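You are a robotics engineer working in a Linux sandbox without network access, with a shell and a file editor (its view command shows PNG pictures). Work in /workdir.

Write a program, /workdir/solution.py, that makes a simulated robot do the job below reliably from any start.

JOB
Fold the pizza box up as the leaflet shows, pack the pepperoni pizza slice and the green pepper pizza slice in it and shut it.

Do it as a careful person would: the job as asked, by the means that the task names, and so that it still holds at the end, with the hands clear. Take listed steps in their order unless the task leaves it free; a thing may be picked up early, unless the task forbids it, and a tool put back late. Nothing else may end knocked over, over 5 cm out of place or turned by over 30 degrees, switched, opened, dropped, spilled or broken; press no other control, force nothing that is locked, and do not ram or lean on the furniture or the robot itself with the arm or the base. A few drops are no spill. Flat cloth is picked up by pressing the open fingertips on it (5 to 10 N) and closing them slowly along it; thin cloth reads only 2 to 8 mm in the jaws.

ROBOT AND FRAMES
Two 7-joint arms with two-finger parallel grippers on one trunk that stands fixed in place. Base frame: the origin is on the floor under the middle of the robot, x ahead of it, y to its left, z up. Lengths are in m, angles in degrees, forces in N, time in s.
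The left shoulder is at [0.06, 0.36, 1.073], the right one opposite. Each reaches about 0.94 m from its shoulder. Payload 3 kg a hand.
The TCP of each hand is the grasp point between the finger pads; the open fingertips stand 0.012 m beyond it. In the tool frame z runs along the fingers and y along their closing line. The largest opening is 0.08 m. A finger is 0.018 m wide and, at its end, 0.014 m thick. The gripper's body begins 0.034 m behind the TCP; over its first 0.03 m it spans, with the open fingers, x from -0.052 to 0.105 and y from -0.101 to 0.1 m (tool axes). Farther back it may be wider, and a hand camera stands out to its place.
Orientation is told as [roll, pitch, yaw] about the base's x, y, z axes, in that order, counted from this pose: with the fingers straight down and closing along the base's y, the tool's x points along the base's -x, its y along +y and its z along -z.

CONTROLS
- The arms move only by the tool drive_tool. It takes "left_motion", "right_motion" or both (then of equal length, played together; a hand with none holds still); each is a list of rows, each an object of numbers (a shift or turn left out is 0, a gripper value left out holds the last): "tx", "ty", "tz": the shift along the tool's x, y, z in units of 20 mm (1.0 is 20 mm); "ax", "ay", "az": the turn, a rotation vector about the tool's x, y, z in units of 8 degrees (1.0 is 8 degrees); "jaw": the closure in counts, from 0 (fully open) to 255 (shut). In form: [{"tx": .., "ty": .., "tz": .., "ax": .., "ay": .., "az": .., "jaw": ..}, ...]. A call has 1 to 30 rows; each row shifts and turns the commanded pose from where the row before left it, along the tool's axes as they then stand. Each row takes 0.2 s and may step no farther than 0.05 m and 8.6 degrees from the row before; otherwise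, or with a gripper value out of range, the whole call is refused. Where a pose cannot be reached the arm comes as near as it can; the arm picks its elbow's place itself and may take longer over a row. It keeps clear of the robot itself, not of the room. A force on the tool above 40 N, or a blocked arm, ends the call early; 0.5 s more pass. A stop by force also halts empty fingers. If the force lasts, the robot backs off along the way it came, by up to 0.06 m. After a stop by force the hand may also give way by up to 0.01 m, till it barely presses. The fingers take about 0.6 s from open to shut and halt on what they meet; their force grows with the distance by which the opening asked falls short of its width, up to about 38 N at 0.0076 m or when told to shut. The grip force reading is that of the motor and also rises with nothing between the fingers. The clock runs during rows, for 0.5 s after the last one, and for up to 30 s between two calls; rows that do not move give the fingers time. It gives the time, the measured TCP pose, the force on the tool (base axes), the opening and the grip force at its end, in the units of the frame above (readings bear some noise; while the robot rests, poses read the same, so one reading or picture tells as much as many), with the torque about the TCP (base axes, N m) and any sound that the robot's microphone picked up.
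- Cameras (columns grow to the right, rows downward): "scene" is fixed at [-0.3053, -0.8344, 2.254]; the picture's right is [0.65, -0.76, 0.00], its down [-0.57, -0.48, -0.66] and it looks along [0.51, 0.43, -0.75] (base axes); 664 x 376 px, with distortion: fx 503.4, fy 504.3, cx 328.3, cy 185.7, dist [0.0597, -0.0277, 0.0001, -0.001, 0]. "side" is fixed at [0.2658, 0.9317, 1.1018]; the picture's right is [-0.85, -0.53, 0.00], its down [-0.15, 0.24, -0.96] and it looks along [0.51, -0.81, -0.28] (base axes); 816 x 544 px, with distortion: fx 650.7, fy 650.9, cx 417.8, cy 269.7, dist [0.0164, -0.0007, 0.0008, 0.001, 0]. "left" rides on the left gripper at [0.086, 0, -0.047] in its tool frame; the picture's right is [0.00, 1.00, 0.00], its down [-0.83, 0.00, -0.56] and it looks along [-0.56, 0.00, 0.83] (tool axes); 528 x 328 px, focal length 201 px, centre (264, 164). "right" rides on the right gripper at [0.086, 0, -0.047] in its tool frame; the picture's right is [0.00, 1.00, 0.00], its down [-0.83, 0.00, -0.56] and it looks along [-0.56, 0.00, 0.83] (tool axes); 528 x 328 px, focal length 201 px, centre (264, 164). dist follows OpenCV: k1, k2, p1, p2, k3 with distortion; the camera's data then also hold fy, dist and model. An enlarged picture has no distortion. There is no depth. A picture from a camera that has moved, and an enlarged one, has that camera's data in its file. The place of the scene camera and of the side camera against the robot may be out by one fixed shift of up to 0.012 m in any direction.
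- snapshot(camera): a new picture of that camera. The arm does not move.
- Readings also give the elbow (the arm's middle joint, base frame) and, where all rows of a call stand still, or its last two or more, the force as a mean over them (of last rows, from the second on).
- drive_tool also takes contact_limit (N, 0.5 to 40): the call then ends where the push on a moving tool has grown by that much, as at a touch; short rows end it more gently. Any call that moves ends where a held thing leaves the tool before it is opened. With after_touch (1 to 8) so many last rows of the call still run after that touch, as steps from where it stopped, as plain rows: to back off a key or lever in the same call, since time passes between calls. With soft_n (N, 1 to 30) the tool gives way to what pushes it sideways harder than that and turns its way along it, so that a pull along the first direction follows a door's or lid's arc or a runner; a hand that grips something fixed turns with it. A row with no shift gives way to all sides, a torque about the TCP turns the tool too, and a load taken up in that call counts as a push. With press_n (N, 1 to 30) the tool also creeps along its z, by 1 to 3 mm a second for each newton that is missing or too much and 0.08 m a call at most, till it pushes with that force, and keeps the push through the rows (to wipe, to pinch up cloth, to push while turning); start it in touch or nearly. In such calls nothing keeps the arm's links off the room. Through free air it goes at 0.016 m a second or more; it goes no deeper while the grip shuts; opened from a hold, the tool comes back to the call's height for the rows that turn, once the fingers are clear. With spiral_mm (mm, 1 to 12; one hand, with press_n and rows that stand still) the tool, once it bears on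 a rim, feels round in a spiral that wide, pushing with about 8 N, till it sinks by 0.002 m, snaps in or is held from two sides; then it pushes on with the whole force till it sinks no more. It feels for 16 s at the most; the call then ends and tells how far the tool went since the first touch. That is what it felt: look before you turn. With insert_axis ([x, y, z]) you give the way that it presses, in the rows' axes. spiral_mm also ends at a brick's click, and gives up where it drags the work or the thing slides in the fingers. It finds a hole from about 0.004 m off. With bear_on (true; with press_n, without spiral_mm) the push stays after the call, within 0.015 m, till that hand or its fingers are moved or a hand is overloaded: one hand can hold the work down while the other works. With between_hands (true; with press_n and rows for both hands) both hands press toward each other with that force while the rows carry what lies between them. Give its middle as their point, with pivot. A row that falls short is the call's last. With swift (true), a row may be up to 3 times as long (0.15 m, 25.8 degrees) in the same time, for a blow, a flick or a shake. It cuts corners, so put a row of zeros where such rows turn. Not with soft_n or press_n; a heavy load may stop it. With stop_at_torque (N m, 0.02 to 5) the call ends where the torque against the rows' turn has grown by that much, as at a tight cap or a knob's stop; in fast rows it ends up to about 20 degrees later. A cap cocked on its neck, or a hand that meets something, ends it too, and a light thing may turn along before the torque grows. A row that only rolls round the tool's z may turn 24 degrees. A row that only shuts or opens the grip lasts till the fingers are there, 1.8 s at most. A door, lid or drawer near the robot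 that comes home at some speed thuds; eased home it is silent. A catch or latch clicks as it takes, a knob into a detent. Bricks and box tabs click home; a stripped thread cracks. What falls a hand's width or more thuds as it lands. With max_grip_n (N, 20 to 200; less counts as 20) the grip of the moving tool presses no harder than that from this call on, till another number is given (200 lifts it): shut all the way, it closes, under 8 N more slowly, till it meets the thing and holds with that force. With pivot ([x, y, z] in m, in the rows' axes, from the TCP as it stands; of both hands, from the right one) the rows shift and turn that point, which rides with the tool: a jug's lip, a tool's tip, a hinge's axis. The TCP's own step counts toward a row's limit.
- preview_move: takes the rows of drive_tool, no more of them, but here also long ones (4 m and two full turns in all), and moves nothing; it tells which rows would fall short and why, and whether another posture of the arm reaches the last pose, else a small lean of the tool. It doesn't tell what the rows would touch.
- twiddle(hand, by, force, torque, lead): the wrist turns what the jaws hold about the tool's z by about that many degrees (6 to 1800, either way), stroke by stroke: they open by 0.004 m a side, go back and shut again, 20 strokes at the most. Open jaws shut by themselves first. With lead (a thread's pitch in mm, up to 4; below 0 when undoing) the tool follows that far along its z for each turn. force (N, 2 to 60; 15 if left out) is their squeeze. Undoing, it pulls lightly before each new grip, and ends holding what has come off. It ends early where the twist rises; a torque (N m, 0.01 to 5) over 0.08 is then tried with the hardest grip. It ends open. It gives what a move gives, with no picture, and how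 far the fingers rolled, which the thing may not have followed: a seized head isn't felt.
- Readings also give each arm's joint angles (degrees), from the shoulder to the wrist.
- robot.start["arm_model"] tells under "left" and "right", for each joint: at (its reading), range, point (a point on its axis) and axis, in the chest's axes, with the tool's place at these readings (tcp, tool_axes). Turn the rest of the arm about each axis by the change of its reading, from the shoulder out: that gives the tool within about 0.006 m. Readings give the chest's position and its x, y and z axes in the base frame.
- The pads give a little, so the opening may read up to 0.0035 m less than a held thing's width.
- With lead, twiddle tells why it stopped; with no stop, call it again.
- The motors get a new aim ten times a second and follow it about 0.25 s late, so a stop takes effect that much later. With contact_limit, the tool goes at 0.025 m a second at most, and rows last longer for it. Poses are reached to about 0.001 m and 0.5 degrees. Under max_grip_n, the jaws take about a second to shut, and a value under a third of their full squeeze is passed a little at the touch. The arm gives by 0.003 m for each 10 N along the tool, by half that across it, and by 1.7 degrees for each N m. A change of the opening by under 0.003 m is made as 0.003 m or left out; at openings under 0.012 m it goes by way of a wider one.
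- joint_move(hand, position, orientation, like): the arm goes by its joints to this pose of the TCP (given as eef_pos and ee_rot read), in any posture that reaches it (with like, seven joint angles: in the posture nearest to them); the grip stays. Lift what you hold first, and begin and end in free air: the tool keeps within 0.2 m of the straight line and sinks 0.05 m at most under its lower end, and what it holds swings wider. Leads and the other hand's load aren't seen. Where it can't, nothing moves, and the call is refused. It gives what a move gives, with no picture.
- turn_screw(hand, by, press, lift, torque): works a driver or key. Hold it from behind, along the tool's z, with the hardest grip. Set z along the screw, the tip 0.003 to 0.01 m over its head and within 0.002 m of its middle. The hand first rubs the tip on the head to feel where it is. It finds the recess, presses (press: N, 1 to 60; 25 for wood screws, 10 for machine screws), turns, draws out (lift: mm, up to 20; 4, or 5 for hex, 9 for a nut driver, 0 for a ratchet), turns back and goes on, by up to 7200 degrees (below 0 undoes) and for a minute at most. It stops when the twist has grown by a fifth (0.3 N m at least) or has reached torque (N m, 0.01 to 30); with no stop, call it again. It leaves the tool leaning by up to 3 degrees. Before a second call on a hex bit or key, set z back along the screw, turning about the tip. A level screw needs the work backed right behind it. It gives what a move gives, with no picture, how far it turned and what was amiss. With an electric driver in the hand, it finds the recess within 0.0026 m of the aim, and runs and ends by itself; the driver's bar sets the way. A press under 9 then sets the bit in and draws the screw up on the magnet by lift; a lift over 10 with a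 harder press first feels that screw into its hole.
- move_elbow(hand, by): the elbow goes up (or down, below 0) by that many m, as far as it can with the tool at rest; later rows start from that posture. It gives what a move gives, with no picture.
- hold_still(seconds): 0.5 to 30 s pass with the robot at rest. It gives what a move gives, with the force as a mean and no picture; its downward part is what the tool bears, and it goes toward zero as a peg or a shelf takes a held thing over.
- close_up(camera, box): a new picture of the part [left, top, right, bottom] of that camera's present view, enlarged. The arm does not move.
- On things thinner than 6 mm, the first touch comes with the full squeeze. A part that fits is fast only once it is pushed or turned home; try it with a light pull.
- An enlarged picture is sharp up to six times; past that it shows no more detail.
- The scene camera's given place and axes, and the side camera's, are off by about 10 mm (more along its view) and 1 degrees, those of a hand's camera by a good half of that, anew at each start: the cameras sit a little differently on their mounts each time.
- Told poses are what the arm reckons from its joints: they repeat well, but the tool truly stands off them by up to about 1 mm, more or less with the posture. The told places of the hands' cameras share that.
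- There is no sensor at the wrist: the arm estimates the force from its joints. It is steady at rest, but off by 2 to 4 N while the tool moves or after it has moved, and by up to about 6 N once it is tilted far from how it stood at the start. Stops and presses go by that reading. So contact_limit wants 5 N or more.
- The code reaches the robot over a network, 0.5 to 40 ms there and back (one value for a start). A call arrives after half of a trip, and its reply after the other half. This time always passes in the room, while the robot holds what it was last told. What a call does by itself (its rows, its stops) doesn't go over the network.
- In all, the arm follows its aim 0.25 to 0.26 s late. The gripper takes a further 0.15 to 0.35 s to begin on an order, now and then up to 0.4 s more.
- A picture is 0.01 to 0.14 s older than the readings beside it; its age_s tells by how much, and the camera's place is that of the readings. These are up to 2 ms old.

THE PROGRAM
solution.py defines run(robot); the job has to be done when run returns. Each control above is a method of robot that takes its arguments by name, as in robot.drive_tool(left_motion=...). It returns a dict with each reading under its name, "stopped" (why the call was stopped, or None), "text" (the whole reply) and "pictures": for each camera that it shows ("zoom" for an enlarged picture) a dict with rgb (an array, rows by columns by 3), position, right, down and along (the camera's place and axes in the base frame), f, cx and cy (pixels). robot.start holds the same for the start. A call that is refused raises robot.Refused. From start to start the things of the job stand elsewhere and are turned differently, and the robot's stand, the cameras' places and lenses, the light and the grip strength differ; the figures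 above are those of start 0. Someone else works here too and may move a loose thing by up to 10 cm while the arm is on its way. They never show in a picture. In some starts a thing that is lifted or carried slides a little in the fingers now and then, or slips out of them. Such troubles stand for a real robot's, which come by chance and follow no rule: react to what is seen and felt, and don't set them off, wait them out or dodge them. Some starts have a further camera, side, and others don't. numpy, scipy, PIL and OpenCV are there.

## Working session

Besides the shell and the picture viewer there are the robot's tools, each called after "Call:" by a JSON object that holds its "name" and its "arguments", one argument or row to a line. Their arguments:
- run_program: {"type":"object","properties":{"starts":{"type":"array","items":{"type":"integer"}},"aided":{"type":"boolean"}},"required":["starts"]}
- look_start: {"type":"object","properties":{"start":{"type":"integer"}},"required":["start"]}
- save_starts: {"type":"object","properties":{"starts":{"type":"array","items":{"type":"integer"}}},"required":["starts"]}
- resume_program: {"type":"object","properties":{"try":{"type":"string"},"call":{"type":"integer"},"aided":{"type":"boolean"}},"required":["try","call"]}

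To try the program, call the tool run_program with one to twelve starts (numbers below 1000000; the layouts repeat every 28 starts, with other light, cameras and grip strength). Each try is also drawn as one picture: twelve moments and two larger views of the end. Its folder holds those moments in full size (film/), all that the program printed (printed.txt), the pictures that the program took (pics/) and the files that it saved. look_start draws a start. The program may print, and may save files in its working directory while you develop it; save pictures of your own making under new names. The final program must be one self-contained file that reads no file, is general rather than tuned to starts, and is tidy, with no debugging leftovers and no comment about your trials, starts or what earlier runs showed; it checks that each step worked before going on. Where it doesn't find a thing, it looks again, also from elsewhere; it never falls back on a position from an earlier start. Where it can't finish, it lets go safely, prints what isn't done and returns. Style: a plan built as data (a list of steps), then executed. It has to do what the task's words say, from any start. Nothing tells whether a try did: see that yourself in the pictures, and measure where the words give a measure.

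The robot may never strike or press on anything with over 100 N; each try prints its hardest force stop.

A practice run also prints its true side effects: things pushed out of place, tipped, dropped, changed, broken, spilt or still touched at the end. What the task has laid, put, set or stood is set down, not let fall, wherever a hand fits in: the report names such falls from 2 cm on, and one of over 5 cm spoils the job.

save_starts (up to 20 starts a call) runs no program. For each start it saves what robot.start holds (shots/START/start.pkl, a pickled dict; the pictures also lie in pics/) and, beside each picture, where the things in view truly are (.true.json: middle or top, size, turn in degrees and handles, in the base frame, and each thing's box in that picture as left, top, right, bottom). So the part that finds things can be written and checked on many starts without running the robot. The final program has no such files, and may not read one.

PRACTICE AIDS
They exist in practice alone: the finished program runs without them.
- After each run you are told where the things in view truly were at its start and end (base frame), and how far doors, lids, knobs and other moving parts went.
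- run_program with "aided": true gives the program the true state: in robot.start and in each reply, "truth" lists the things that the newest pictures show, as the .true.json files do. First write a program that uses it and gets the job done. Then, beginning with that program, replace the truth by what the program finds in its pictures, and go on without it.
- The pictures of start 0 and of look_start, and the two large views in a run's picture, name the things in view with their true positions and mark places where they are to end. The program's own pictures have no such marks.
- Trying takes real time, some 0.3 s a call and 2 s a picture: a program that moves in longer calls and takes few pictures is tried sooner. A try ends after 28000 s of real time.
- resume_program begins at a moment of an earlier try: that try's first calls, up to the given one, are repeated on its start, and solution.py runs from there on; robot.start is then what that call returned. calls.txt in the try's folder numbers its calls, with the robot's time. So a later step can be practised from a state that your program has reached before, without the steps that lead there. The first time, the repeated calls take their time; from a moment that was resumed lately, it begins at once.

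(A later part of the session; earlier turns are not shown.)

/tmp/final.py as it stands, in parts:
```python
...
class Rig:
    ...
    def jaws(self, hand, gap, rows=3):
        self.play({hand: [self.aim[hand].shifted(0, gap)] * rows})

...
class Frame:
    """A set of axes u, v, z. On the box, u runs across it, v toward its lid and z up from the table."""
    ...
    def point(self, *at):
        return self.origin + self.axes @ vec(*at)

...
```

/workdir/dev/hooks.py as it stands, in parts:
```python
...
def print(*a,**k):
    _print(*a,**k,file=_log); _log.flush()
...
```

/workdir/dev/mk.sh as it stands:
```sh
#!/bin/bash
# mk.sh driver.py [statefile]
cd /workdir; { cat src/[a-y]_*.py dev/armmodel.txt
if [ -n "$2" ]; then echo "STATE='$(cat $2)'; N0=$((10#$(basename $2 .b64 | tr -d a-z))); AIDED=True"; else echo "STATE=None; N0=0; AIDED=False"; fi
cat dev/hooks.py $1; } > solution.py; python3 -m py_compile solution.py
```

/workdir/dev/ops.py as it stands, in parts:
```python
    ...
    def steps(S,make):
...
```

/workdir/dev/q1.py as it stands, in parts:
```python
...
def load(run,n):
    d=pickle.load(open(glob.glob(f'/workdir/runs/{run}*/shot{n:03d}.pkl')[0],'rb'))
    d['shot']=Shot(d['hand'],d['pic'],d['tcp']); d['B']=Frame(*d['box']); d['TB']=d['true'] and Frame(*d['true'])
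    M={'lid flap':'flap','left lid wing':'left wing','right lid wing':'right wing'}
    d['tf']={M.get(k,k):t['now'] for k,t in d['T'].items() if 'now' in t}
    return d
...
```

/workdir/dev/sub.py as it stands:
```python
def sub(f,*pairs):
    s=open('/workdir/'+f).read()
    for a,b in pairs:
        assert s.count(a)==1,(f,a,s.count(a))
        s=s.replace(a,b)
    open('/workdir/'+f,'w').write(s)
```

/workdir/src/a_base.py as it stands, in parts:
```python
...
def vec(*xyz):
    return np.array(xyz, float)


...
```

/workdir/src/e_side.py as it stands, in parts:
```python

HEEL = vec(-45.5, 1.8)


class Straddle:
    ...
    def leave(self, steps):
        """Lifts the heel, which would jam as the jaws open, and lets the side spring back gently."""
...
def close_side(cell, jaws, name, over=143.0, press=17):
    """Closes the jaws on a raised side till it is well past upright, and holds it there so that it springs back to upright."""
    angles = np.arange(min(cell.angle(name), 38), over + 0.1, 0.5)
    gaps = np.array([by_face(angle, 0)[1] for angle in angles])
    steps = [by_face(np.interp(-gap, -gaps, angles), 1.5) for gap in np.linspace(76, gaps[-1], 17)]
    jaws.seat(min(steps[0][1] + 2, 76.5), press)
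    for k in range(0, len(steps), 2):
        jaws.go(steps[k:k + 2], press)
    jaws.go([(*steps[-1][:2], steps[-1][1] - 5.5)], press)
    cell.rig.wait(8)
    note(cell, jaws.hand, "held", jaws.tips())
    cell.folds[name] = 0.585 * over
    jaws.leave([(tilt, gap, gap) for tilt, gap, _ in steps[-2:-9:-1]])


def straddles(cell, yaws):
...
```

```bash
cd /workdir; cat src/f_tray.py src/g_lid.py
```

```text
def hold_pose(box, e):
    """A fingertip on the flat wall at the front (e = -1) or back (e = 1) end."""
    R = grip(90 - 90 * e, (U, -20 * e))
    return box.pose((0, 5 + 130 * e, CARD), R, lowest(R, 20), 20)


def ear_pose(box, s, e, angle, side=84.0):
    """The shut fingers against the outer face of an ear, and the way they push."""
    R = grip(90 + 90 * s, (U, -17 * e), (V, 7 * s))
    up, inward = vec(s * cos(side), 0, sin(side)), vec(-s * sin(side), 0, cos(side))
    along, normal = e * V * cos(angle) + inward * sin(angle), inward * cos(angle) - e * V * sin(angle)
    thickness = max(R @ vec(x, y, 0) @ normal for x in (-9, 9) for y in (-14, 14))
    at = vec(s * 91.5, e * 93.2, 1.5) + 11.5 * up + 36 * along - (1.5 + thickness) * normal
    return box.pose((*at[:2], 13 + 36 * along[2]), R, gap=0), box.way(*normal)


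def ears(e):
    return [SIDES[s] + (" front ear" if e < 0 else " back ear") for s in SIDES]


def ear_shapes(e):
    return [dict(zip(ears(e), angles)) for angles in ((0, 0), (0, 85), (85, 0), (85, 85))]


def ear_strokes(cell, e):
    hand = HANDS[e < 0]
    return [(other(hand), [hold_pose(LOCAL, -e)])] + [(hand, [ear_pose(LOCAL, s, e, angle)[0] for angle in (-20, 140)]) for s in SIDES]


def fold_ears(cell, e, over=145.0):
    """One hand holds the blank down while the other pushes the two ears at one end round past square."""
    rig, hand = cell.rig, HANDS[e < 0]
    holder = other(hand)
    cell.aside(hand)
    cell.overlook(holder, -e)
    cell.travel(holder, hold_pose(cell.box, -e).shifted(70 * Z), [hold_pose(cell.box, -e)])
    rise = rig.touch(holder, hold_pose(cell.box, -e))
    rig.move(holder, hold_pose(cell.box, -e).shifted(rise * Z + rig.give(holder, -20 * Z)), step=2)
    for s, name in zip(SIDES, ears(e)):
        if cell.angle(name) > 60:
            continue

        def at(angle, push=0.0):
            pose, way = ear_pose(cell.box, s, e, angle, cell.angle(SIDES[s] + " side"))
            return pose.shifted(rig.give(hand, push * way))

        start = min(cell.angle(name), 20) - 20
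        cell.travel(hand, at(start).shifted(70 * Z), [at(over)])
        cell.look(hand)
        rig.move(hand, at(start).shifted(45 * Z), at(start), step=15)
        rig.move(hand, *(at(angle, 1.2) for angle in np.linspace(start + 8, over, 18)), step=10)
        rig.wait(8)
        note(cell, hand, name)
        rig.move(hand, *(at(angle) for angle in np.linspace(over - 8, 66, 7)), at(66).shifted(80 * Z), step=12)
        cell.folds.update({name: 0.59 * over, SIDES[s] + " side": min(cell.angle(SIDES[s] + " side"), 80.5)})
    rig.shift(holder, rig.give(holder, 20 * Z) + 2 * Z, step=4)
    rig.shift(holder, 100 * Z)
    cell.park(holder)
    cell.overlook(hand, e, dict.fromkeys(ears(e), 2.0), ear_shapes(e)[:3])


LANE, LIFT = -50.0, 50.0
FRONT_PINCH = Pinch("left", -1, 62, -90, -25)


def front_toe(box, v, z, gap, lean):
    """The pose with the back of the finger that is nearer to the lid at a point."""
    return box.pose((LANE, v, z), grip(180, (U, lean)), (0, -gap / 2 - 14, 12), gap)


def front_pad(box, v, z, gap, lean):
    """The pose with the tip of the other finger's pad at a point."""
    return box.pose((LANE, v, z), grip(180, (U, lean)), (0, gap / 2, 12), gap)


def front_edge(box, angle, overlap, raised=0.0):
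    """The back of the leaning finger against the front end's edge, when that has been swung up by an angle."""
    length = 104.3 - min(0.12 * angle, 1.5) - np.clip(0.4 * (angle - 45), 0, 12) - overlap
    under = np.interp(angle, (45, 70), (10, 0))
    return front_toe(box, -96.5 - length * cos(angle) - 1.5 * sin(angle) + under * sin(22),
                     raised + length * sin(angle) - under * cos(22), 20, 22)


def front_strokes(cell):
    poses = [front_edge(LOCAL, 0, -25, LIFT), front_edge(LOCAL, 30, 5), front_pad(LOCAL, -118, 32, 58, 38), front_pad(LOCAL, -99, 13, 22, 0)]
    return [FRONT_PINCH.stroke(), ("right", poses)]


def front_shape(*angles):
    return dict(zip(("front wall", "wall top", "inner wall"), angles))


LOCKED = {**front_shape(90, 80, 100), **dict.fromkeys([*ears(-1), "left side", "right side"], 90)}
FRONT_SHAPES = [front_shape(0, 0, 0), front_shape(25, 0, 0), front_shape(50, 0, 0), front_shape(52, 40, 70), LOCKED]


def lift_front(cell, pinch, hand):
    """Lifts the tray, sets a finger under the edge of its flat front end and lowers the tray again, which bends that end up."""
    rig, box, raised = cell.rig, cell.box, LIFT - 5
    rig.move(pinch.hand, pinch.pose(box), pinch.pose(box).shifted(LIFT * Z), step=8, angle=3)
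    rig.move(hand, front_edge(box, 0, -25, raised), front_edge(box, 0, -5, raised), step=15)
    note(cell, hand, "near")
    rig.move(hand, front_edge(box, 0, 2.5, raised), step=2)
    note(cell, hand, "edge")
    drops = np.linspace(2.5, LIFT, 20)
    angles = np.degrees(np.arcsin(drops * raised / LIFT / 100))
    rig.play({pinch.hand: [pinch.pose(box).shifted((LIFT - drop) * Z) for drop in drops],
              hand: [front_edge(box, angle, min(2.5 + angle / 4, 5), raised * (1 - drop / LIFT)) for drop, angle in zip(drops, angles)]})
    return angles[-1]


def curl_front(cell, pinch, hand):
    """Swings the front end up and bends its inner half over toward the tray, till the jaws are astride the wall."""
    rig, box, start = cell.rig, cell.box, cell.angle("front wall")
    if cell.angle("inner wall") > 30:
        cell.travel(hand, front_pad(box, -150, 120, 70, 38), [front_pad(box, -99, 13, 22, 0)])
        pinch.press(cell, 12)
        return rig.move(hand, front_pad(box, -150, 45, 70, 38), front_pad(box, -135, 40, 70, 38), step=15)
    cell.travel(hand, front_edge(box, start, -25, LIFT + 45), [front_pad(box, -99, 13, 22, 0)])
    if start < 16:
        start = lift_front(cell, pinch, hand)
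    else:
        start -= 8
        rig.move(hand, front_edge(box, start + 8, -25), front_edge(box, start, -25), front_edge(box, start, 5), step=12)
    pinch.press(cell, 12)
    note(cell, hand, "down")
    rig.move(hand, *(front_edge(box, angle, np.interp(angle, (26, 70), (5, 0))) for angle, in between([(start,), (90,)], 4)))
    note(cell, hand, "up")
    rig.play({hand: stepped(lambda *key: front_toe(box, *key), [(-97, 93, 20, 22), (-78, 88, 40, 30), (-61, 76, 58, 38)])})
    note(cell, hand, "over")


def lock_front(cell, hand):
    """Rocks the pinched wall till its tabs click into the base: first widely, then with the palm on its top. Gives whether they did."""
    rig, before = cell.rig, cell.rig.clicks
    widely = [(-91, 23, 12), (-93, 24, 24), (-93, 22, 10), (-93, 21, 0), (-93, 17, -4)]
    palming = [(-93, 7.5, lean) for lean in (-8, 8, -8, 8, -8, 0)]

    def at(v, z, lean):
        return cell.box.pose((LANE, v, z), grip(180, (U, lean)), (0, 0, 3.5))

    for height, keys in 3 * ((22, widely), (11.5, palming)):
        rig.move(hand, at(-99 + rig.gap(hand) / 2, height, 0), step=2)
        rig.jaws(hand, 0, 6)
        for key in keys:
            rig.move(hand, at(*key), step=1, angle=2)
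            note(cell, hand, key)
            if rig.clicks - before >= 2:
                break
        rig.move(hand, rig.pose(hand), step=2)
        rig.jaws(hand, rig.gap(hand) + 4.5, 4)
        if rig.clicks - before >= 2:
            return True
    return False


def roll_front(cell):
    """Rolls the front wall's inner half over the ears and locks it."""
    rig, pinch, hand = cell.rig, FRONT_PINCH, "right"
    cell.aside(hand)
    pinch.take(cell)
    box, pinch.angle = cell.box, 90.0
    curl_front(cell, pinch, hand)
    keys = [(-118, 32, 58, 38), (-98, 38, 42, 38), (-98, 38, 42, 18), (-98, 37, 42, 0), (-98.5, 28, 38, 0), (-99, 20, 30, 0), (-99, 13, 22, 0)]
    rig.move(hand, *stepped(lambda *key: front_pad(box, *key), keys), step=10, angle=4)
    note(cell, hand, "rolled")
    locked = lock_front(cell, hand)
    rig.shift(hand, 6 * Z, step=3)
    rig.jaws(hand, 40, 4)
    rig.move(hand, front_pad(box, -125, 120, 40, 10), step=20)
    pinch.release(cell)
    if not locked:
        raise Trouble("the tabs did not click home")
    cell.folds.update(LOCKED)
    cell.park(pinch.hand)
    cell.overlook(hand, -1, {"front wall": 15.0})


NEAR_PINCH, FAR_PINCH = Pinch("right", -1, -40, 90, 20), Pinch("left", 1, -20, 90, 0)
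TIP, SHUT = 98.0, 173.0
RAISED = {"back wall": 35.0, "lid": -2.0}
UNSURE_LID = {"back wall": 8.0, "lid": 3.0}


class Tipper(Pinch):
    """A pinch that stands the tray on its back end, so that the table bends the back wall's crease and spares the lid's."""

    def tipped(self, box, angle):
        on_end, upright = (self.pose(box.turned(vec(0, 96.5, 1.5), U, -each)) for each in (angle, min(angle, 92)))
        return on_end.shifted(Z * (upright.p - on_end.p))

    def stroke(self):
        return self.hand, [self.tipped(LOCAL, angle) for angle in (0, 50, TIP)]

    def tip(self, cell, end):
        start = np.degrees(Rotation.from_matrix(cell.rig.aim[self.hand].R @ self.pose(cell.box).R.T).magnitude())
        cell.rig.move(self.hand, *(self.tipped(cell.box, angle) for angle, in between([(start,), (end,)], 3)), carrying=True)

    def set_down(self, cell):
        if cell.rig.gap(self.hand) > 0.8:
            self.tip(cell, 0)
        super().set_down(cell)


TIPPER = Tipper("left", -1, -32, -90, 15)


def lid_strokes(cell):
    return [TIPPER.stroke()]


def raise_lid(cell):
    """Creases the back wall by tipping the tray over it. When the tray comes down again, the wall lifts the lid."""
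    hand = TIPPER.hand
    cell.aside(other(hand))
    TIPPER.take(cell, [cell.box.turned(vec(0, 96.5, 1.5), U, -angle) for angle in (50, TIP)])
    TIPPER.tip(cell, TIP)
    cell.rig.wait(10)
    note(cell, hand, "held")
    TIPPER.check(cell)
    cell.folds.update(RAISED)
    TIPPER.release(cell)
    note(cell, hand, "free")
    cell.inspect(hand, UNSURE_LID, [swung(8)])


# The lid's rims: where the jaws take each, how they point, and how far it is bent to stay half folded.
RIM_GRIPS = {"flap": ((5, 349), tool(-(cos(20) * V + sin(20) * U), U), 113.0),
             "right wing": ((102, 282), tool(-(cos(80) * V + sin(80) * U), V), 100.0),
             "left wing": ((-102, 282), tool(U, V), 100.0)}


def rim_pose(box, folds, name, angle, gap=None):
    at, R, _ = RIM_GRIPS[name]
    return panel(box, name, {**folds, name: angle}).pose((*at, 1.5), R, gap=gap)


def rim_strokes(cell, name, pinch):
    over = RIM_GRIPS[name][2]
    poses = [rim_pose(LOCAL, cell.folds, name, share * over).back(off) for share, off in ((0, 45), (0.58, 60), (0.58, 0), (1, 0))]
    return [pinch.stroke(), (other(pinch.hand), poses)]


def bend_rim(cell, name, pinch):
    """One hand holds the tray while the other takes a wing or the flap by its faces and bends it past square."""
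    rig, hand, over, start = cell.rig, other(pinch.hand), RIM_GRIPS[name][2], cell.angle(name)
    cell.aside(hand)
    pinch.take(cell)
    pinch.press(cell, 8)

    def at(angle, gap=None):
        return rim_pose(cell.box, cell.folds, name, angle, gap)

    cell.travel(hand, at(start, 70).back(45), [at(over / 2), at(over)])
    rig.move(hand, at(start), step=15)
    rig.jaws(hand, 0, 7)
    note(cell, hand, "pinch")
    if not 0.8 < rig.gap(hand) < 6:
        raise Trouble("the jaws missed the %s" % name)
    rig.move(hand, *(at(angle) for angle in np.linspace(start, over, 20)))
    rig.wait(8)
    note(cell, hand, "over")
    if rig.gap(hand) < 0.8:
        raise Trouble("the %s slipped out of the jaws" % name)
    rig.move(hand, *(at(angle) for angle in np.linspace(over, 0.58 * over, 7)))
    rig.jaws(hand, 30, 4)
    rig.move(hand, rig.aim[hand].back(60), step=20)
    cell.folds[name] = 0.58 * over
    cell.park(hand)
    pinch.release(cell)
    pinch.look(cell, UNSURE_LID, [{name: start}])


def swung(angle):
    """The folds of the back wall and lid when the lid has been swung up by an angle in all."""
    wall = np.interp(angle, (0, 97, 115, 125), (0, 84, 89, 90))
    return {"back wall": wall, "lid": angle - wall}


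def lid_shape(angle, wings, flap=65.5):
    return {**swung(angle), "left wing": wings, "right wing": wings, "flap": flap}


LID_SHAPES = [*(lid_shape(angle, 58.0) for angle in (45, 70, 95)), *(lid_shape(angle, 88.0) for angle in (125, 150, 170)), lid_shape(180, 88.0, 90.0)]


def cradle(box, s, angle, rest):
    """The shut fingers against a wing's outer face, pressing it the squarer the farther the lid has swung."""
    share = np.interp(angle, (80, 112), (0, 1))
    wing, R = rest + (93 - rest) * share, turn(V, -97 * s) @ turn(U, 15) @ tool(Z, -s * U)
    normal = vec(s * sin(wing), 0, -cos(wing))
    spot = min((vec(x, y, 12) for x in (-9, 9) for y in (-14, 14)), key=lambda corner: R @ corner @ normal)
    at = vec(s * (87 + 24 * cos(wing) - 1.5 * min(1, 3 * share)), 283, 1.5 + 24 * sin(wing)) + 1.5 * normal
    return panel(box, "lid", swung(angle)).pose(at, R, spot, 0)


def tuck_strokes(cell):
    strokes = [(hand, [cradle(LOCAL, s, angle, 58).back(off) for angle, off in ((30, 40), (90, 0), (152, 15))]) for hand, s in zip(HANDS, (1, -1))]
    return strokes + [("right", [block_pose(LOCAL, 35)]), ("left", [astride(LOCAL, 62, 80, 22, 20), astride(LOCAL, 88, 60, 0, 0)])]


def tuck_wings(cell, end=152.0):
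    """Both hands swing the lid over by its wings and squeeze these so that they go down inside the side walls."""
    rig, signs = cell.rig, {"left": 1, "right": -1}
    cell.inspect("left", UNSURE_LID)
    start = cell.angle(*LID) - 8

    def at(hand, angle):
        return cradle(cell.box, signs[hand], angle, cell.folds[SIDES[signs[hand]] + " wing"])

    for hand in HANDS:
        cell.travel(hand, at(hand, start).back(40), [at(hand, 90), at(hand, end)], 30)
    rig.play({hand: rig.line(hand, [at(hand, start)], 12) for hand in HANDS})
    for stop in (80, 135, end):
        if stop > start:
            rig.play({hand: [at(hand, angle) for angle in np.arange(stop, start, -2.5)[::-1]] for hand in HANDS})
            start = stop
            for hand in HANDS: note(cell, hand, stop)
    rig.wait(5)
    cell.folds.update(swung(end), **{"left wing": 88.0, "right wing": 88.0})
    rig.play({hand: rig.line(hand, [at(hand, end).back(15)], 5) for hand in HANDS})
    rig.play({hand: rig.line(hand, [at(hand, end).back(60).shifted(160 * Z)], 25) for hand in HANDS})
    cell.park("right")
    cell.inspect("left", {"back wall": 3.0, "lid": 12.0}, LID_SHAPES[:4])


def block_pose(box, out=0.0, z=30.0):
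    """The fingertips behind the back wall, so that the box cannot slide back."""
    return box.pose((0, 98 + out, z), grip(-90, (U, -28)), (-9, 0, 12), 70)


def astride(box, lid, gap, beyond, lean):
    """One finger on the lid and the other before its flap, a distance beyond the flap's crease."""
    R = turn(U, lean) @ tool(Z, U)
    at = (0, 327.7 + beyond, gap * sin(lean))
    return panel(box, "lid", {"back wall": 90.0, "lid": lid}).pose(at, R, (0, np.sign(R[1, 1]) * gap / 2, 12), gap)


def check_flap(cell, hand):
    """Seen from the front, a flap that has stayed outside makes the box seem nearer than it does from the side."""
    box = cell.box
    cell.overlook(hand, -1)
    if box.local(cell.box.origin)[1] < -7:
        cell.box, cell.folds["flap"] = box, 45.0


def shut_lid(cell):
    """Draws the flap in with one finger, while the other presses the lid down till the flap is behind the front wall."""
    rig, hand, blocker = cell.rig, "left", "right"
    cell.inspect(hand, {"lid": 5.0})
    box, start = cell.box, min(cell.angle(*LID) - 94, 62)
    cell.aside(hand)
    cell.travel(blocker, block_pose(box, 35, 160))
    rig.move(blocker, block_pose(box, 35, 110), block_pose(box, 15))
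    rig.move(blocker, block_pose(box, 0.5), step=5)
    keys = [(start, 80, 22, 20), (66, 80, 21, 20), (68, 50, -6.5, 20), (76, 50, -6.5, 20), (82, 50, -6.5, 20), (83, 60, 4, 12), (88, 60, 0, 0)]
    cell.travel(hand, astride(box, *keys[0]).shifted(110 * Z), [astride(box, *keys[-1])])
    rig.move(hand, astride(box, *keys[0]), step=15)
    for pair in zip(keys, keys[1:]):
        rig.move(hand, *(astride(box, *key) for key in between(pair, (1.5, 5, 5, 2))), step=4)
        note(cell, hand, pair[1])
    rig.wait(5)
    cell.folds.update({"back wall": 90.0, "lid": 90.0, "flap": 90.0})
    rig.shift(hand, 12 * Z, step=4)
    rig.shift(hand, 120 * Z)
    cell.park(hand)
    rig.move(blocker, block_pose(box, 20), block_pose(box, 35, 130), step=15)
    cell.park(blocker)
    cell.inspect(hand, {"back wall": 3.0, "lid": 5.0}, LID_SHAPES[4:6])
    if cell.angle(*LID) >= SHUT:
        cell.folds.update(lid_shape(180, 88.0, 90.0))
        check_flap(cell, hand)
```

```bash
cd /workdir; cat src/h_pack.py src/i_plan.py; cat dev/hooks.py; cat dev/sum.sh
```

```text
PLACES = (45.0, -31.0)
OVER_WALL, SUNK = 76.0, 3.0


class Clasp:
    """The right hand's light hold on a slice, by its long sides. A slice is soft and sinks slowly in such a hold, so it is carried briskly."""

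    hand = "right"

    def __init__(self, yaw, along=0.0, lean=0.0, tilt=0.0):
        self.yaw, self.along, self.lean, self.tilt = yaw, along, lean, tilt
        self.name, self.rest = None, None

    def pose(self, where, up=0.0, gap=None):
        """The jaws across a slice, their lowest corner a little above what it lies on."""
        R = grip(self.yaw, (U, self.lean), (V, self.tilt))
        drop = (R @ (vec(0, 0, 12) - lowest(R, 66)))[2]
        return where.pose((0, self.along, drop + up + 2 - SLICE), R, gap=gap)

    def spare(self, cell, where):
        pose = self.pose(where)
        return cell.rig.arms[self.hand].spare(pose.p, pose.R[:, 2])

    def easy(self, cell, *places):
        """Whether the arm can come down on a slice and hold it like this at each of some places, with the wrist's roll clear of its stops."""
        low, high = cell.rig.arms[self.hand].range[6] + (8, -8)
        angles, miss = cell.rig.postures(self.hand, [self.pose(places[0], 170), *map(self.pose, places)])
        return miss < 1 and all(low < q[6] < high for q in angles)

    def felt(self, cell):
        return cell.rig.squeeze(self.hand) > 0.45

    def take(self, cell, name, then):
        """Comes down over a slice and closes in small steps, till the jaws just bear on it."""
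        rig, seen = cell.rig, cell.slices[name]
        cell.travel(self.hand, self.pose(seen, 70, 70), [self.pose(seen), self.pose(then)])
        where, score = spot_slice(cell, name, seen.origin, 20)
        if score < MATCH or np.linalg.norm((where.origin - seen.origin)[:2]) > 12 or abs(wrap(where.yaw - seen.yaw)) > 10:
            raise Trouble("the %s slice has been moved" % name)
        rig.move(self.hand, self.pose(where, 25), step=20)
        rig.move(self.hand, self.pose(where, 4), step=6)
        rig.move(self.hand, rig.settle(self.hand, self.pose(where, 3))(self.pose(where)), step=2)
        cell.hold, self.name, self.rest = self, name, where
        for gap in (62, 58, 54.7, 51.3, 48):
            if gap > 50 or not self.felt(cell):
                rig.jaws(self.hand, gap, 4)
        note(cell, self.hand, "clasp")
        return where

    def draw(self, cell, goal):
        """Draws the slice along what it lies on."""
        cell.rig.move(self.hand, self.pose(self.rest, 2), self.pose(goal, 2), step=10)
        self.rest = goal

    def carry(self, cell, goal):
        """Takes the slice up, over the box's walls even if it has slid down to the fingertips, and down to a little above a goal."""
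        aim = cell.rig.aim[self.hand]
        off, up, over = aim.shifted(8 * Z), *(self.pose(each, TABLE + OVER_WALL + SLICE - each.origin[2]) for each in (self.rest, goal))
        path = aim.towards(off, 4, 8) + off.towards(up, 18, 8) + up.towards(over, 35, 8) + [over] + over.towards(self.pose(goal, 18), 16, 8)
        cell.rig.play({self.hand: path})
        self.rest = goal
        note(cell, self.hand, "carried")

    def set_down(self, cell):
        """Lowers the slice to its goal, or takes it back if it is stuck on the way. Empty jaws stay higher, as it may lie under them."""
        rig, low, cell.hold = cell.rig, self.pose(self.rest, SUNK), None
        cell.slices[self.name] = self.rest
        aim = rig.aim[self.hand]
        height = aim.p[2] - low.p[2]
        if height > 20:
            rig.move(self.hand, aim.shifted(45 * Z), low.shifted((height + 45) * Z), low.shifted(15 * Z), step=25)
        if height > 0 and self.felt(cell) and np.linalg.norm((rig.aim[self.hand].p - low.p)[:2]) < 10:
            rig.move(self.hand, low, step=5)

    def release(self, cell):
        self.set_down(cell)
        note(cell, self.hand, "down")
        cell.rig.jaws(self.hand, 60, 4)
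        cell.rig.shift(self.hand, 65 * Z, step=20)


def spot_slice(cell, name, around, radius):
    """A slice near a point in a new picture, and how well it matches. It lies on the board, on the table or in the box."""
    shot = cell.view(cell.shoot(Clasp.hand))
    found, score = max((find_slice(shot, name, vec(*around[:2], TABLE + level + SLICE), radius) for level in (BOARD, 0)), key=lambda each: each[1])
    if np.abs(cell.box.local(found.origin)[:2]).max() < 90:
        found, score = find_slice(shot, name, vec(*found.origin[:2], TABLE + CARD + SLICE), 12)
    print("SLICE", name, found.origin, found.yaw, "%.2f" % score, slicerr(cell, name, found))
    return found, score


def sight_slice(cell, name):
    """Looks at a slice from nearby. If it is not there, looks round there, along the way to the box and in the box, from several sides."""
    hand, last = Clasp.hand, cell.slices[name].origin

    def look(spot, height, radius, swing=0):
        yaw = np.degrees(np.arctan2(*(spot - cell.rig.arms[hand].points[1])[1::-1]))
        cell.travel(hand, cell.within(hand, Pose((*spot[:2], TABLE + height), grip(yaw + swing), 80)))
        found, score = spot_slice(cell, name, spot, radius)
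        return found if score > MATCH else None

    searches = [(last, 260, 200), ((last + cell.box.origin) / 2, 290, 400, 35), (cell.box.origin, 240, 200), (last, 300, 450, -35)]
    found = look(last, 155, 60)
    while found is None and searches:
        rough = look(*searches.pop(0))
        found = rough and look(rough.origin, 155, 40)
    if found is None:
        raise Trouble("the %s slice is not to be seen" % name)
    cell.slices[name] = found
    return found


def fetch_slice(cell, name):
    """Takes a far slice by its near end with a leaning hand, and draws it along the board to where the hand can stand over it."""
    where, shoulder = cell.slices[name], cell.rig.arms[Clasp.hand].points[1]
    vacated = next(iter(cell.packed.values()), where).origin
    toward = (shoulder - where.origin) * (1, 1, 0)
    for share in np.linspace(0, 1, 11):
        goal = Frame(where.origin + share * (vacated - where.origin) * (1, 1, 0) + 22 * toward / np.linalg.norm(toward), where.yaw)
        if Clasp(90).spare(cell, goal) > 30:
            break
    near = np.sign(where.local(shoulder)[1])
    clasps = [Clasp(yaw * near, along * near, -lean * near, tilt)
              for yaw, most in ((90, 35), (-90, 20)) for lean in range(10, most + 1, 5) for along in (25, 45) for tilt in (-6, 0, 6)]
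    clasps.sort(key=lambda each: lack(each.spare(cell, where), 25, 5) + abs(each.lean) / 20 + abs(each.tilt) / 3 + abs(each.along) / 50)
    clasp = next((each for each in clasps if each.spare(cell, where) > 3 and each.easy(cell, where, goal)), clasps[0])
    print("FETCH", clasp.__dict__, clasp.spare(cell, where), goal.origin, Clasp(90).spare(cell, goal))
    clasp.take(cell, name, goal)
    clasp.draw(cell, goal)
    clasp.release(cell)


def slice_place(box, v, yaw=90):
    """Where a slice is to lie in the box, turned so that a clasp's jaws close along the box."""
    return Frame(box.point(0, v, CARD + SLICE + 0.7), box.yaw - yaw)


def pack_strokes(cell):
    return [(Clasp.hand, [Clasp(90).pose(slice_place(LOCAL, v))]) for v in PLACES[len(cell.packed):]]


def pack_slice(cell):
    """Lays the nearer of the slices that are left into the box, and sees that it lies there."""
    hand, v = Clasp.hand, PLACES[len(cell.packed)]
    name = max((each for each in SLICES if each not in cell.packed), key=lambda each: Clasp(90).spare(cell, cell.slices[each]))
    cell.aside(other(hand))
    for _ in range(3):
        where = sight_slice(cell, name)
        if Clasp(90).spare(cell, where) > 5:
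            break
        fetch_slice(cell, name)
    clasp = Clasp(min((-90, 90), key=lambda yaw: abs(wrap(where.yaw + yaw - 40))))
    goal = slice_place(cell.box, v, clasp.yaw)
    where = clasp.take(cell, name, goal)
    clasp.carry(cell, goal)
    clasp.release(cell)
    cell.rig.move(hand, clasp.pose(slice_place(cell.box, 10, clasp.yaw), 135, 80), step=20)
    cell.look(hand)
    found, score = spot_slice(cell, name, cell.box.origin, 70)
    cell.slices[name] = found if score > MATCH else where
    off = np.abs([*cell.box.local(found.origin)[:2] - (0, v), wrap(2 * (found.yaw - goal.yaw)) / 2])
    print("PLACED", off)
    if score < MATCH or (off > (24, 18, 14)).any():
        raise Trouble("the %s slice does not lie in its place in the box" % name)
    cell.packed[name] = where
    if len(cell.packed) == len(SLICES):
        cell.room.low = BOARD


# A step: what it does, the test of its being done, the hands' strokes on the box and a place of the box that suits them,
# and the shapes in which a failed attempt may leave the box.
Step = namedtuple("Step", "words action done strokes handy shapes", defaults=(None, None, ()))
GOES = 8
ACROSS, ASLANT, FACING = (630, 100, 2), (620, 150, 20), (640, 100, 85)


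def sides_up(count):
    return lambda cell: sum(cell.angle(SIDES[s] + " side") >= UPRIGHT for s in SIDES) >= count or "right" in cell.calibrated


def folded(least, *names):
    return lambda cell: cell.angle(*names) >= least


def lid_raised(cell):
    return cell.angle(*LID) >= 24 or cell.angle("left wing") >= 35


def lid_shut(cell):
    return cell.angle(*LID) >= SHUT and cell.angle("flap") >= 70


def ears_step(words, e):
    return Step(words, partial(fold_ears, e=e), lambda cell: min(map(cell.angle, ears(e))) > 60, partial(ear_strokes, e=e), ACROSS, ear_shapes(e))


def rim_step(name, pinch, handy):
    return Step("bend the lid's " + name, partial(bend_rim, name=name, pinch=pinch), folded(35, name),
                partial(rim_strokes, name=name, pinch=pinch), handy, [{name: angle} for angle in (0, 30, 60)])


SIDE_SHAPES = [{SIDES[s] + " side": angle} for s in SIDES for angle in (15, 40, 80)]
PLAN = [
    Step("find the box and the slices", lambda cell: cell.survey(), lambda cell: cell.room is not None),
    Step("gauge the left camera", lambda cell: cell.calibrate("left"), lambda cell: "left" in cell.calibrated),
    Step("fold up one side", fold_side, sides_up(1), shapes=SIDE_SHAPES),
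    Step("fold up the other side", fold_side, sides_up(2), side_strokes, ACROSS, SIDE_SHAPES),
    Step("gauge the right camera", lambda cell: cell.calibrate("right"), lambda cell: "right" in cell.calibrated),
    ears_step("fold in the back ears", 1),
    ears_step("fold in the front ears", -1),
    Step("roll the front wall over the ears and lock it", roll_front, folded(78, "front wall"), front_strokes, ACROSS, FRONT_SHAPES),
    Step("raise the back wall and the lid", raise_lid, lid_raised, lid_strokes, ACROSS, [swung(angle) for angle in (0, 20, 40)]),
    rim_step("flap", NEAR_PINCH, ASLANT),
    rim_step("right wing", NEAR_PINCH, FACING),
    rim_step("left wing", FAR_PINCH, FACING),
    Step("pack one slice", pack_slice, lambda cell: len(cell.packed) > 0, pack_strokes, FACING),
    Step("pack the other slice", pack_slice, lambda cell: len(cell.packed) > 1, pack_strokes, FACING),
    Step("swing the lid over with its wings inside", tuck_wings, folded(135, *LID), tuck_strokes, FACING, LID_SHAPES),
    Step("shut the lid with its flap inside", shut_lid, lid_shut, shapes=LID_SHAPES),
]


def retreat(cell):
    """Backs both hands away from the work; one that holds something goes last, and sets it down first."""
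    rig = cell.rig

    def set_down(hand):
        if cell.hold and cell.hold.hand == hand:
            cell.hold.set_down(cell)

    def let_go(hand):
        if rig.aim[hand].p[2] < TABLE + 280:
            now, gap = rig.pose(hand), rig.gap(hand)
            rig.move(hand, now.back(2), step=3)
            rig.play({hand: [now.back(2 + k, min(gap + 25, 80) if gap > 0.8 else 0) for k in range(1, 6)]})
            rig.move(hand, now.back(50), step=10)

    def rise(hand):
        rig.shift(hand, Z * max(0, TABLE + 300 - rig.aim[hand].p[2]), step=25)

    for hand in sorted(HANDS, key=lambda each: cell.hold is not None and cell.hold.hand == each):
        for action in (set_down, let_go, rise, cell.park):
            try:
                rig.patience = PATIENCE
                action(hand)
            except (Trouble, rig.robot.Refused) as trouble:
                print("While backing off: %s." % trouble)


def execute(cell, plan):
    """Does the first step that is not done, till none is left or one has taken too many goes. Gives the steps left."""
    goes, failed = Counter(), None
    while True:
        left = [step for step in plan if step is failed or not step.done(cell)]
        if not left or goes[left[0].words] >= GOES:
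            return left
        step, cell.rig.patience = left[0], PATIENCE
        goes[step.words] += 1
        begin(cell, step)
        try:
            if failed:
                cell.relocate(failed.shapes)
                failed = None
                continue
            if step.strokes and cell.angle(*LID) < 70:
                later = [each.strokes(cell) for each in left[1:] if each.handy == step.handy]
                arrange(cell, step.strokes(cell), later, step.handy, 7 + 2 * goes[step.words])
            if not step.done(cell):
                step.action(cell)
        except (Trouble, ValueError, cell.rig.robot.Refused) as trouble:
            print("Could not %s: %s." % (step.words, trouble))
            failed = failed or (step if cell.room else None)
            retreat(cell)


def run(robot):
    cell = Cell(robot)
    left = execute(cell, PLAN)
    retreat(cell)
    print("Not done: %s." % "; ".join(step.words for step in left) if left else "The box is folded, packed and shut.")

# ---------------- dev only ----------------
import pickle, sys, time
from PIL import Image
_log=open('log.txt','w'); _print=print
def print(*a,**k):
    _print(*a,**k,file=_log); _log.flush()
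np.set_printoptions(suppress=True,linewidth=220,precision=1)
def _seg(a,b,n=8): return a+(b-a)*np.linspace(0,1,n)[:,None]
HB=[((-9,9),(-54,54),(-5,12)),((-24,24),(-101,101),(-60,-34)),((-31,31),(-103,103),(-108,-60)),((-53,-28),(-18,18),(-80,-43)),((75,108),(-17,17),(-81,-48))]
def _boxpts(bx,d=12):
    g=[np.linspace(a,b,max(2,int((b-a)/d)+1)) for a,b in bx]
    return np.stack(np.meshgrid(*g),-1).reshape(-1,3)
HP=np.vstack([_boxpts(b) for b in HB[1:]])
def spheres(arm,q):
    P,A,p,R=arm.forward(np.array(q,float)); z=R[:,2]
    S=[np.c_[_seg(P[0],P[2]),[65]*8],np.c_[_seg(P[2],P[3],3),[68]*3],np.c_[_seg(P[3],P[4],10),[58]*10],np.c_[_seg(P[4],p-210*z,3),[55]*3],np.c_[_seg(p-250*z,p-150*z,4),[52,52,48,44]]]
    b=-arm.outward*A[5]; f=(P[3]-P[4])/np.linalg.norm(P[3]-P[4])
    S.append(np.array([[*(P[4]+75*b),55],[*(P[4]+85*b+50*f),40],[*(P[4]+80*b+100*f),35],[*(P[4]+55*b+160*f),40]]))
    return np.vstack(S),p,R
def boxdist(pts,p,R,gap):
    L=(pts-p)@R; out=[]
    for i,b in enumerate(HB):
        b=np.array(b,float)
        if i==0: b[1]=(-gap/2-24,gap/2+24); b[2]=(-34,12)
        d=np.maximum(b[:,0]-L,L-b[:,1]); out.append(np.linalg.norm(np.maximum(d,0),axis=1)+np.minimum(d.max(1),0))
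    return np.min(out,0)
def clearance(rig):
    S={h:spheres(rig.arms[h],rig.read[h+'_joint angles']) for h in HANDS}
    a,b=S['left'][0],S['right'][0]
    arm=(np.linalg.norm(a[:,None,:3]-b[None,:,:3],axis=2)-a[:,3:]-b[:,3]).min()
    hand=1e9
    for h,o in(('left','right'),('right','left')):
        s,p,R=S[h]; s2,p2,R2=S[o]
        hand=min(hand,(boxdist(s2[:,:3],p,R,rig.gap(h))-s2[:,3]).min(),boxdist(HP@R2.T+p2,p,R,rig.gap(h)).min())
    return round(arm),round(hand)
def tableclear(arm,q,edge=430):
    S=spheres(arm,q)[0]; return round(float((np.hypot(np.maximum(S[:,2]-740,0),np.maximum(edge-S[:,0],0))-S[:,3]).min()))
def handclear(P,g):
    out=1e9
    for h,o in(('left','right'),('right','left')):
        z=P[o].R[:,2]; p=P[o].p
        out=min(out,boxdist(HP@P[o].R.T+p,P[h].p,P[h].R,g[h]).min(),(boxdist(_seg(p-250*z,p-150*z,4),P[h].p,P[h].R,g[h])-[52,52,48,44]).min())
    return out
HIDE=[]; TIMES=Counter()
import base64,zlib,os
_Rig=Rig
SHORT=lambda k:k.replace('left ','L').replace('right ','R').replace('front ','f').replace('back ','b').replace('lid w','w').replace('lid f','f').replace(' ','')
class Rig(_Rig):
    def __init__(s,robot):
        s.T={}; s.near={}; s.k=0; s.cams={}; s.n=N0; s.robot=robot; s.aided='truth' in robot.start or AIDED
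        st=dict(robot.start)
        s.eat(st)
        if 'left_eef_pos' not in st or 'chest position' not in st: st.update(robot.hold_still(seconds=0.5)); s.n+=1
        st.setdefault('arm_model',ARM_MODEL)
        class P: pass
        p=P(); p.start=st
        _Rig.__init__(s,p); s.robot=robot
    def eat(s,r):
        for t in r.get('truth',[]) or []: s.T[t['name'].replace('pizza box ','')]=t; t['n']=s.n
    def call(s,name,**a):
        t=time.time()
        try: r=_Rig.call(s,name,**a); TIMES[name]+=time.time()-t; TIMES['n'+name]+=1
        except s.robot.Refused as e:
            s.n+=1; print('REFUSED',s.n,name,str(e)[:200]); raise
        s.n+=1; s.eat(r)
        if r.get('stopped'): print('STOP',s.n,name,r['stopped'][:60],[(s.force(h).round(),round(s.gap(h),1)) for h in HANDS if h+' hand' in r['stopped']])
        for l in r['text'].split('\n'):
            if 'out of reach' in l: print('SHORT',s.n,l[:160])
            if 'sound' in l or 'heard' in l: print('SOUND',s.n,l[:100])
        if name in('drive_tool','joint_move'):
            c=clearance(s)
            c=(*c,*[tableclear(s.arms[h],s.read[h+'_joint angles']) for h in HANDS])
            if min(c)<6: print('CLEAR',s.n,c)
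            for h in HANDS:
                q=np.array(s.read[h+'_joint angles']); m=np.minimum(q-s.arms[h].range[:,0],s.arms[h].range[:,1]-q)
                if m.min()<5 and s.near.get((h,m.argmin()),-99)<s.n-25: s.near[h,m.argmin()]=s.n; print('JOINT',s.n,h,m.argmin()+1,q.round())
        return r
    def play(s,paths,*o):
        n=max(map(len,paths.values())); g={h:s.gap(h) for h in HANDS}; worst=1e9
        for i in range(n):
            P={h:(paths[h][min(i,len(paths[h])-1)] if h in paths else s.aim[h]) for h in HANDS}
            for h in HANDS: g[h]=g[h] if P[h].gap is None else P[h].gap
            if np.linalg.norm(P['left'].p-P['right'].p)<330: worst=min(worst,handclear(P,g))
        if worst<6: print('HANDS near',s.n,round(worst))
        return _Rig.play(s,paths,*o)
    def zoom(s,cam,P,rad):
        if cam not in s.cams: s.cams[cam]=s.call('snapshot',camera=cam)['pictures'][cam]
        pic=s.cams[cam]
        d=P/1000-pic['position']; z=d@pic['along']
        u=pic['cx']+pic['f']*(d@pic['right'])/z; v=pic['cy']+pic['f']*(d@pic['down'])/z; r=pic['f']*rad/1000/z
        H,W=pic['rgb'].shape[:2]; ru=r*W/H
        return s.call('close_up',camera=cam,box=[int(max(0,u-ru)),int(max(0,v-r)),int(min(W,u+ru)),int(min(H,v+r))])['pictures']['zoom']
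    def save(s,img,tag):
        Image.fromarray(img).save('v%03d_%s.png'%(s.n,str(tag).replace(' ','')))
    def true(s):
        M={'pizza box':(0,0),'right side':(91.5,0),'left side':(-91.5,0),'front wall':(0,-96.5),'back wall':(0,96.5)}
        ks=[k for k in M if k in s.T and s.T[k]['n']==s.n]
        if len(ks)<2: return None
        A=np.array([M[k] for k in ks]);Q=1000*np.array([s.T[k].get('pivot',s.T[k]['centre'])[:2] for k in ks]);a=A-A.mean(0);q=Q-Q.mean(0)
        th=np.degrees(np.arctan2((a[:,0]*q[:,1]-a[:,1]*q[:,0]).sum(),(a*q).sum()))
        return Frame((*(Q.mean(0)-turn(Z,th)[:2,:2]@A.mean(0)),740),th)
    def angles(s):
        return ' '.join('%s=%d'%(SHORT(k),round(t['now'])) for k,t in sorted(s.T.items()) if "now" in t and t['n']==s.n and abs(t["now"])>1.5 and not any(x in k for x in HIDE))
def boxerr(cell):
    T=cell.rig.true()
    return '' if T is None else 'err %s'%np.r_[T.local(cell.box.origin)[:2],wrap(cell.box.yaw-T.yaw)]
def slicerr(cell,name,f):
    t=cell.rig.T.get(name+' pizza slice')
    if not t or t['n']!=cell.rig.n: return ''
    T=Frame(1000*np.array(t['centre']),t['yaw']); return 'err %s'%np.r_[T.local(f.origin),wrap(f.yaw-T.yaw)]
VERBOSE=0; PEEK=None
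def note(cell,h,tag,extra=''):
    r=cell.rig; B=cell.box; p=r.pose(h); t=''
    if not VERBOSE: return
    if PEEK and r.aided:
        r.save(r.zoom(PEEK[0],B.point(*PEEK[1]),PEEK[2])['rgb'],tag); t=boxerr(cell)+' '+r.angles()
    print(' ',r.n,tag,h[0],np.ravel(extra) if len(extra) else B.local(p.p+12*p.R[:,2]),'e',(p.p-r.aim[h].p)@B.axes,'F',(r.force(h)@B.axes).round(),'w %.1f %.0f'%(r.gap(h),r.read[h+'_grip_force']),t)
_Cell=Cell
class Cell(_Cell):
    def __init__(s,robot):
        _Cell.__init__(s,robot)
        if STATE:
            d=pickle.loads(zlib.decompress(base64.b64decode(STATE)))
            F=lambda x: Frame(*x)
            s.mounts,s.calibrated,s.folds=d['mounts'],d['calibrated'],d['folds']; s.box=F(d['box']); s.slices={k:F(v) for k,v in d['slices'].items()}
            s.room=Room.__new__(Room); s.room.edge=d['edge']; s.room.maps=[m.astype(np.float32) for m in d['maps']]
            s.rig.aim={h:Pose(*d['aim'][h]) for h in HANDS}; s.__dict__.update(d['more']); s.packed={k:F(v) for k,v in d.get('packed',{}).items()}
            if len(s.packed)==2: s.room.low=BOARD
    def dump(s,tag=''):
        F=lambda f:(f.origin,f.axes)
        if s.room is None: return
        d=dict(mounts=s.mounts,calibrated=s.calibrated,folds=s.folds,box=F(s.box),slices={k:F(v) for k,v in s.slices.items()},edge=s.room.edge,maps=[np.clip(m,-300,300).astype(np.int16) for m in s.room.maps],aim={h:(a.p,a.R,a.gap) for h,a in s.rig.aim.items()},more={k:v for k,v in s.__dict__.items() if k in('done',)},packed={k:F(v) for k,v in s.packed.items()})
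        open('state%03d.b64'%s.rig.n,'wb').write(base64.b64encode(zlib.compress(pickle.dumps(d))))
        print('STATE',s.rig.n,tag)
    def shoot(s,hand):
        shot=_Cell.shoot(s,hand)
        if s.box is not None:
            T=s.rig.true()
            pickle.dump(dict(hand=hand,pic=dict(rgb=shot.rgb.astype(np.uint8),f=shot.f,cx=shot.centre[0]+.5,cy=shot.centre[1]+.5,position=shot.origin/1000,right=shot.axes[:,0],down=shot.axes[:,1],along=shot.axes[:,2]),tcp=shot.tcp,mount=s.mounts[hand],box=(s.box.origin,s.box.axes),folds=dict(s.folds),true=T and (T.origin,T.axes),T=dict(s.rig.T),n=s.rig.n,bare=np.packbits(shot.bare)),open('shot%03d.pkl'%s.rig.n,'wb'))
        return shot
    def calibrate(s,hand):
        _Cell.calibrate(s,hand); print('CAL',s.rig.n,hand,s.mounts[hand],boxerr(s))
    def look(s,hand,*a,**k):
        B=s.box
        try: _Cell.look(s,hand,*a,**k)
        except Trouble:
            print('LOST',s.rig.n,hand,sum(s.fits.values()),s.rig.angles()); raise
        d=np.linalg.norm(s.box.origin-B.origin)+2*abs(wrap(s.box.yaw-B.yaw))
        print('LOOK',s.rig.n,hand[0],np.r_[s.box.origin[:2],s.box.yaw].round(),'moved %.1f'%d,boxerr(s),sum(s.fits.values()),' '.join('%s=%d'%(SHORT(k),round(v)) for k,v in sorted(s.folds.items()) if abs(v)>1.5 and not any(x in k for x in HIDE)),'|',s.rig.angles())
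STOP_AT=None
class Enough(Exception): pass
def begin(cell,step):
    cell.dump(step.words)
    if STOP_AT and STOP_AT in step.words: raise Enough()
    if cell.angle('front wall')>78: HIDE[:]=['ear','front wall','inner','top','side']
_run=run
def run(robot):
    t=time.time()
    try: _run(robot); print('TIMES',round(time.time()-t),round(time.process_time()),{k:round(v) for k,v in TIMES.items()})
    except Enough: print('ENOUGH')
    except Exception:
        import traceback; print('CRASH',traceback.format_exc())
#!/bin/bash
# sum.sh N : brief log of the last N runs
cd /workdir; for d in $(ls -d runs/* | tail -$1); do python3 - $d <<'P'
import sys,re
st='';out=[];errs=[];end='?';t=''
for l in open(sys.argv[1]+'/log.txt'):
    l=l.rstrip()
    if l.startswith('STATE'): st=l; continue
    if l.startswith(('MERIT','SLICE','SLIDE','CAL','FETCH')) or 'held thing' in l and l.startswith('STOP'): continue
    if l.startswith('PLACED') and max(map(float,l[8:-1].split()))<6: continue
    if l.startswith('LOOK'):
        e=re.search(r'err \[(.*?)\]',l); mv=float(re.search(r'moved ([\d.]+)',l).group(1)); g,w=map(int,re.search(r'\[ *(\d+) +(\d+)\] ',l[l.index('moved'):]).groups())
        e=[abs(float(x)) for x in e.group(1).split()] if e else [0,0,0]
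        errs.append(max(e[:2]))
        if max(e[:2])<3.5 and e[2]<1 and mv<(25 if 'side' in st else 10) and w<0.1*g and g>40: continue
    if l.startswith('SOUND') and 'click' in l: continue
    if l.startswith('The box is folded'): end='OK'; continue
    if l.startswith('TIMES'): t=l.split()[1]; continue
    out.append('   '+('['+' '.join(st.split()[1:2]+st.split()[-2:])+'] ' if st else '')+l[:150]); 
print('==',sys.argv[1][5:],end,t,'s; worst look %.1f'%max(errs or [0])); 
for o in out: print(o)
P
done
```

```bash
cd /workdir; cat > dev/q20.py <<'E'
import glob,pickle,numpy as np
rows=[]
for d in sorted(glob.glob('runs/09[567]_*')):
    for f in sorted(glob.glob(d+'/shot*.pkl')):
        s=pickle.load(open(f,'rb'))
        if s['n']>220 or not s['true']: continue
        fo=s['folds']
        o,A=s['box']; to,tA=s['true']
        sh=(np.array(to)-o)@A
        for sg,nm in((-1,'left side'),(1,'right side')):
            a=fo.get(nm,0)
            if abs(a-0.585*143)<1e-6: rows.append(('close',sg*sh[0],sh[1],d[-8:],s['n']))
            elif a in (19.0,): rows.append(('lift1',sg*sh[0],sh[1],d[-8:],s['n']))
            elif a==35.0 or (25<a<36 and False): rows.append(('lift2',sg*sh[0],sh[1],d[-8:],s['n']))
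for k in('lift1','lift2','close'):
    v=np.array([r[1:3] for r in rows if r[0]==k])
    if len(v): print(k,len(v),np.sort(v[:,0]).round().astype(int).tolist(), np.abs(v[:,1]).max().round(1))
E
python3 dev/q20.py
```

```text
lift1 73 [-6, -6, -5, -4, -4, -4, -4, -3, -3, -3, -3, -3, -3, -3, -3, -3, -3, -3, -3, -3, -3, -3, -3, -3, -3, -3, -3, -3, -3, -3, -3, -3, -3, -2, -2, -2, -2, -2, -2, -2, -2, -2, -2, -2, -2, -2, -2, -2, -2, -2, -2, -2, -2, -2, -2, -2, -2, -1, -1, -1, -1, -1, -1, -1, -1, -1, -1, -1, 0, 0, 0, 0, 0] 2.8
lift2 1 [-13] 0.9
close 71 [-26, -25, -25, -25, -25, -25, -25, -25, -25, -25, -24, -24, -24, -24, -24, -24, -24, -23, -23, -23, -23, -23, -23, -23, -23, -23, -23, -23, -23, -23, -23, -22, -22, -22, -22, -22, -22, -22, -22, -22, -22, -22, -22, -22, -22, -22, -22, -22, -22, -21, -21, -21, -21, -21, -21, -21, -21, -21, -20, -20, -20, -20, -20, -20, -19, -18, -17, -13, -12, -11, -10] 6.3
```

```bash
cd /workdir; cp -r src /tmp/src_bak7; python3 - <<'E'
exec(open('/workdir/dev/sub.py').read())
sub('src/e_side.py',
("""    jaws.leave([(tilt, gap, gap) for tilt, gap, _ in steps[-2:-9:-1]])
""","""    jaws.leave([(tilt, gap, gap) for tilt, gap, _ in steps[-2:-9:-1]])
    cell.box = Frame(cell.box.point(-jaws.s * CREEP, 0, 0), cell.box.yaw)
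"""),
("""HEEL = vec(-45.5, 1.8)
""","""HEEL = vec(-45.5, 1.8)
CREEP = 20.0  # The closing toe pushes the blank along under the heel by about this much.
"""))
E
dev/mk.sh dev/full.py
```

```text
(no output)
```

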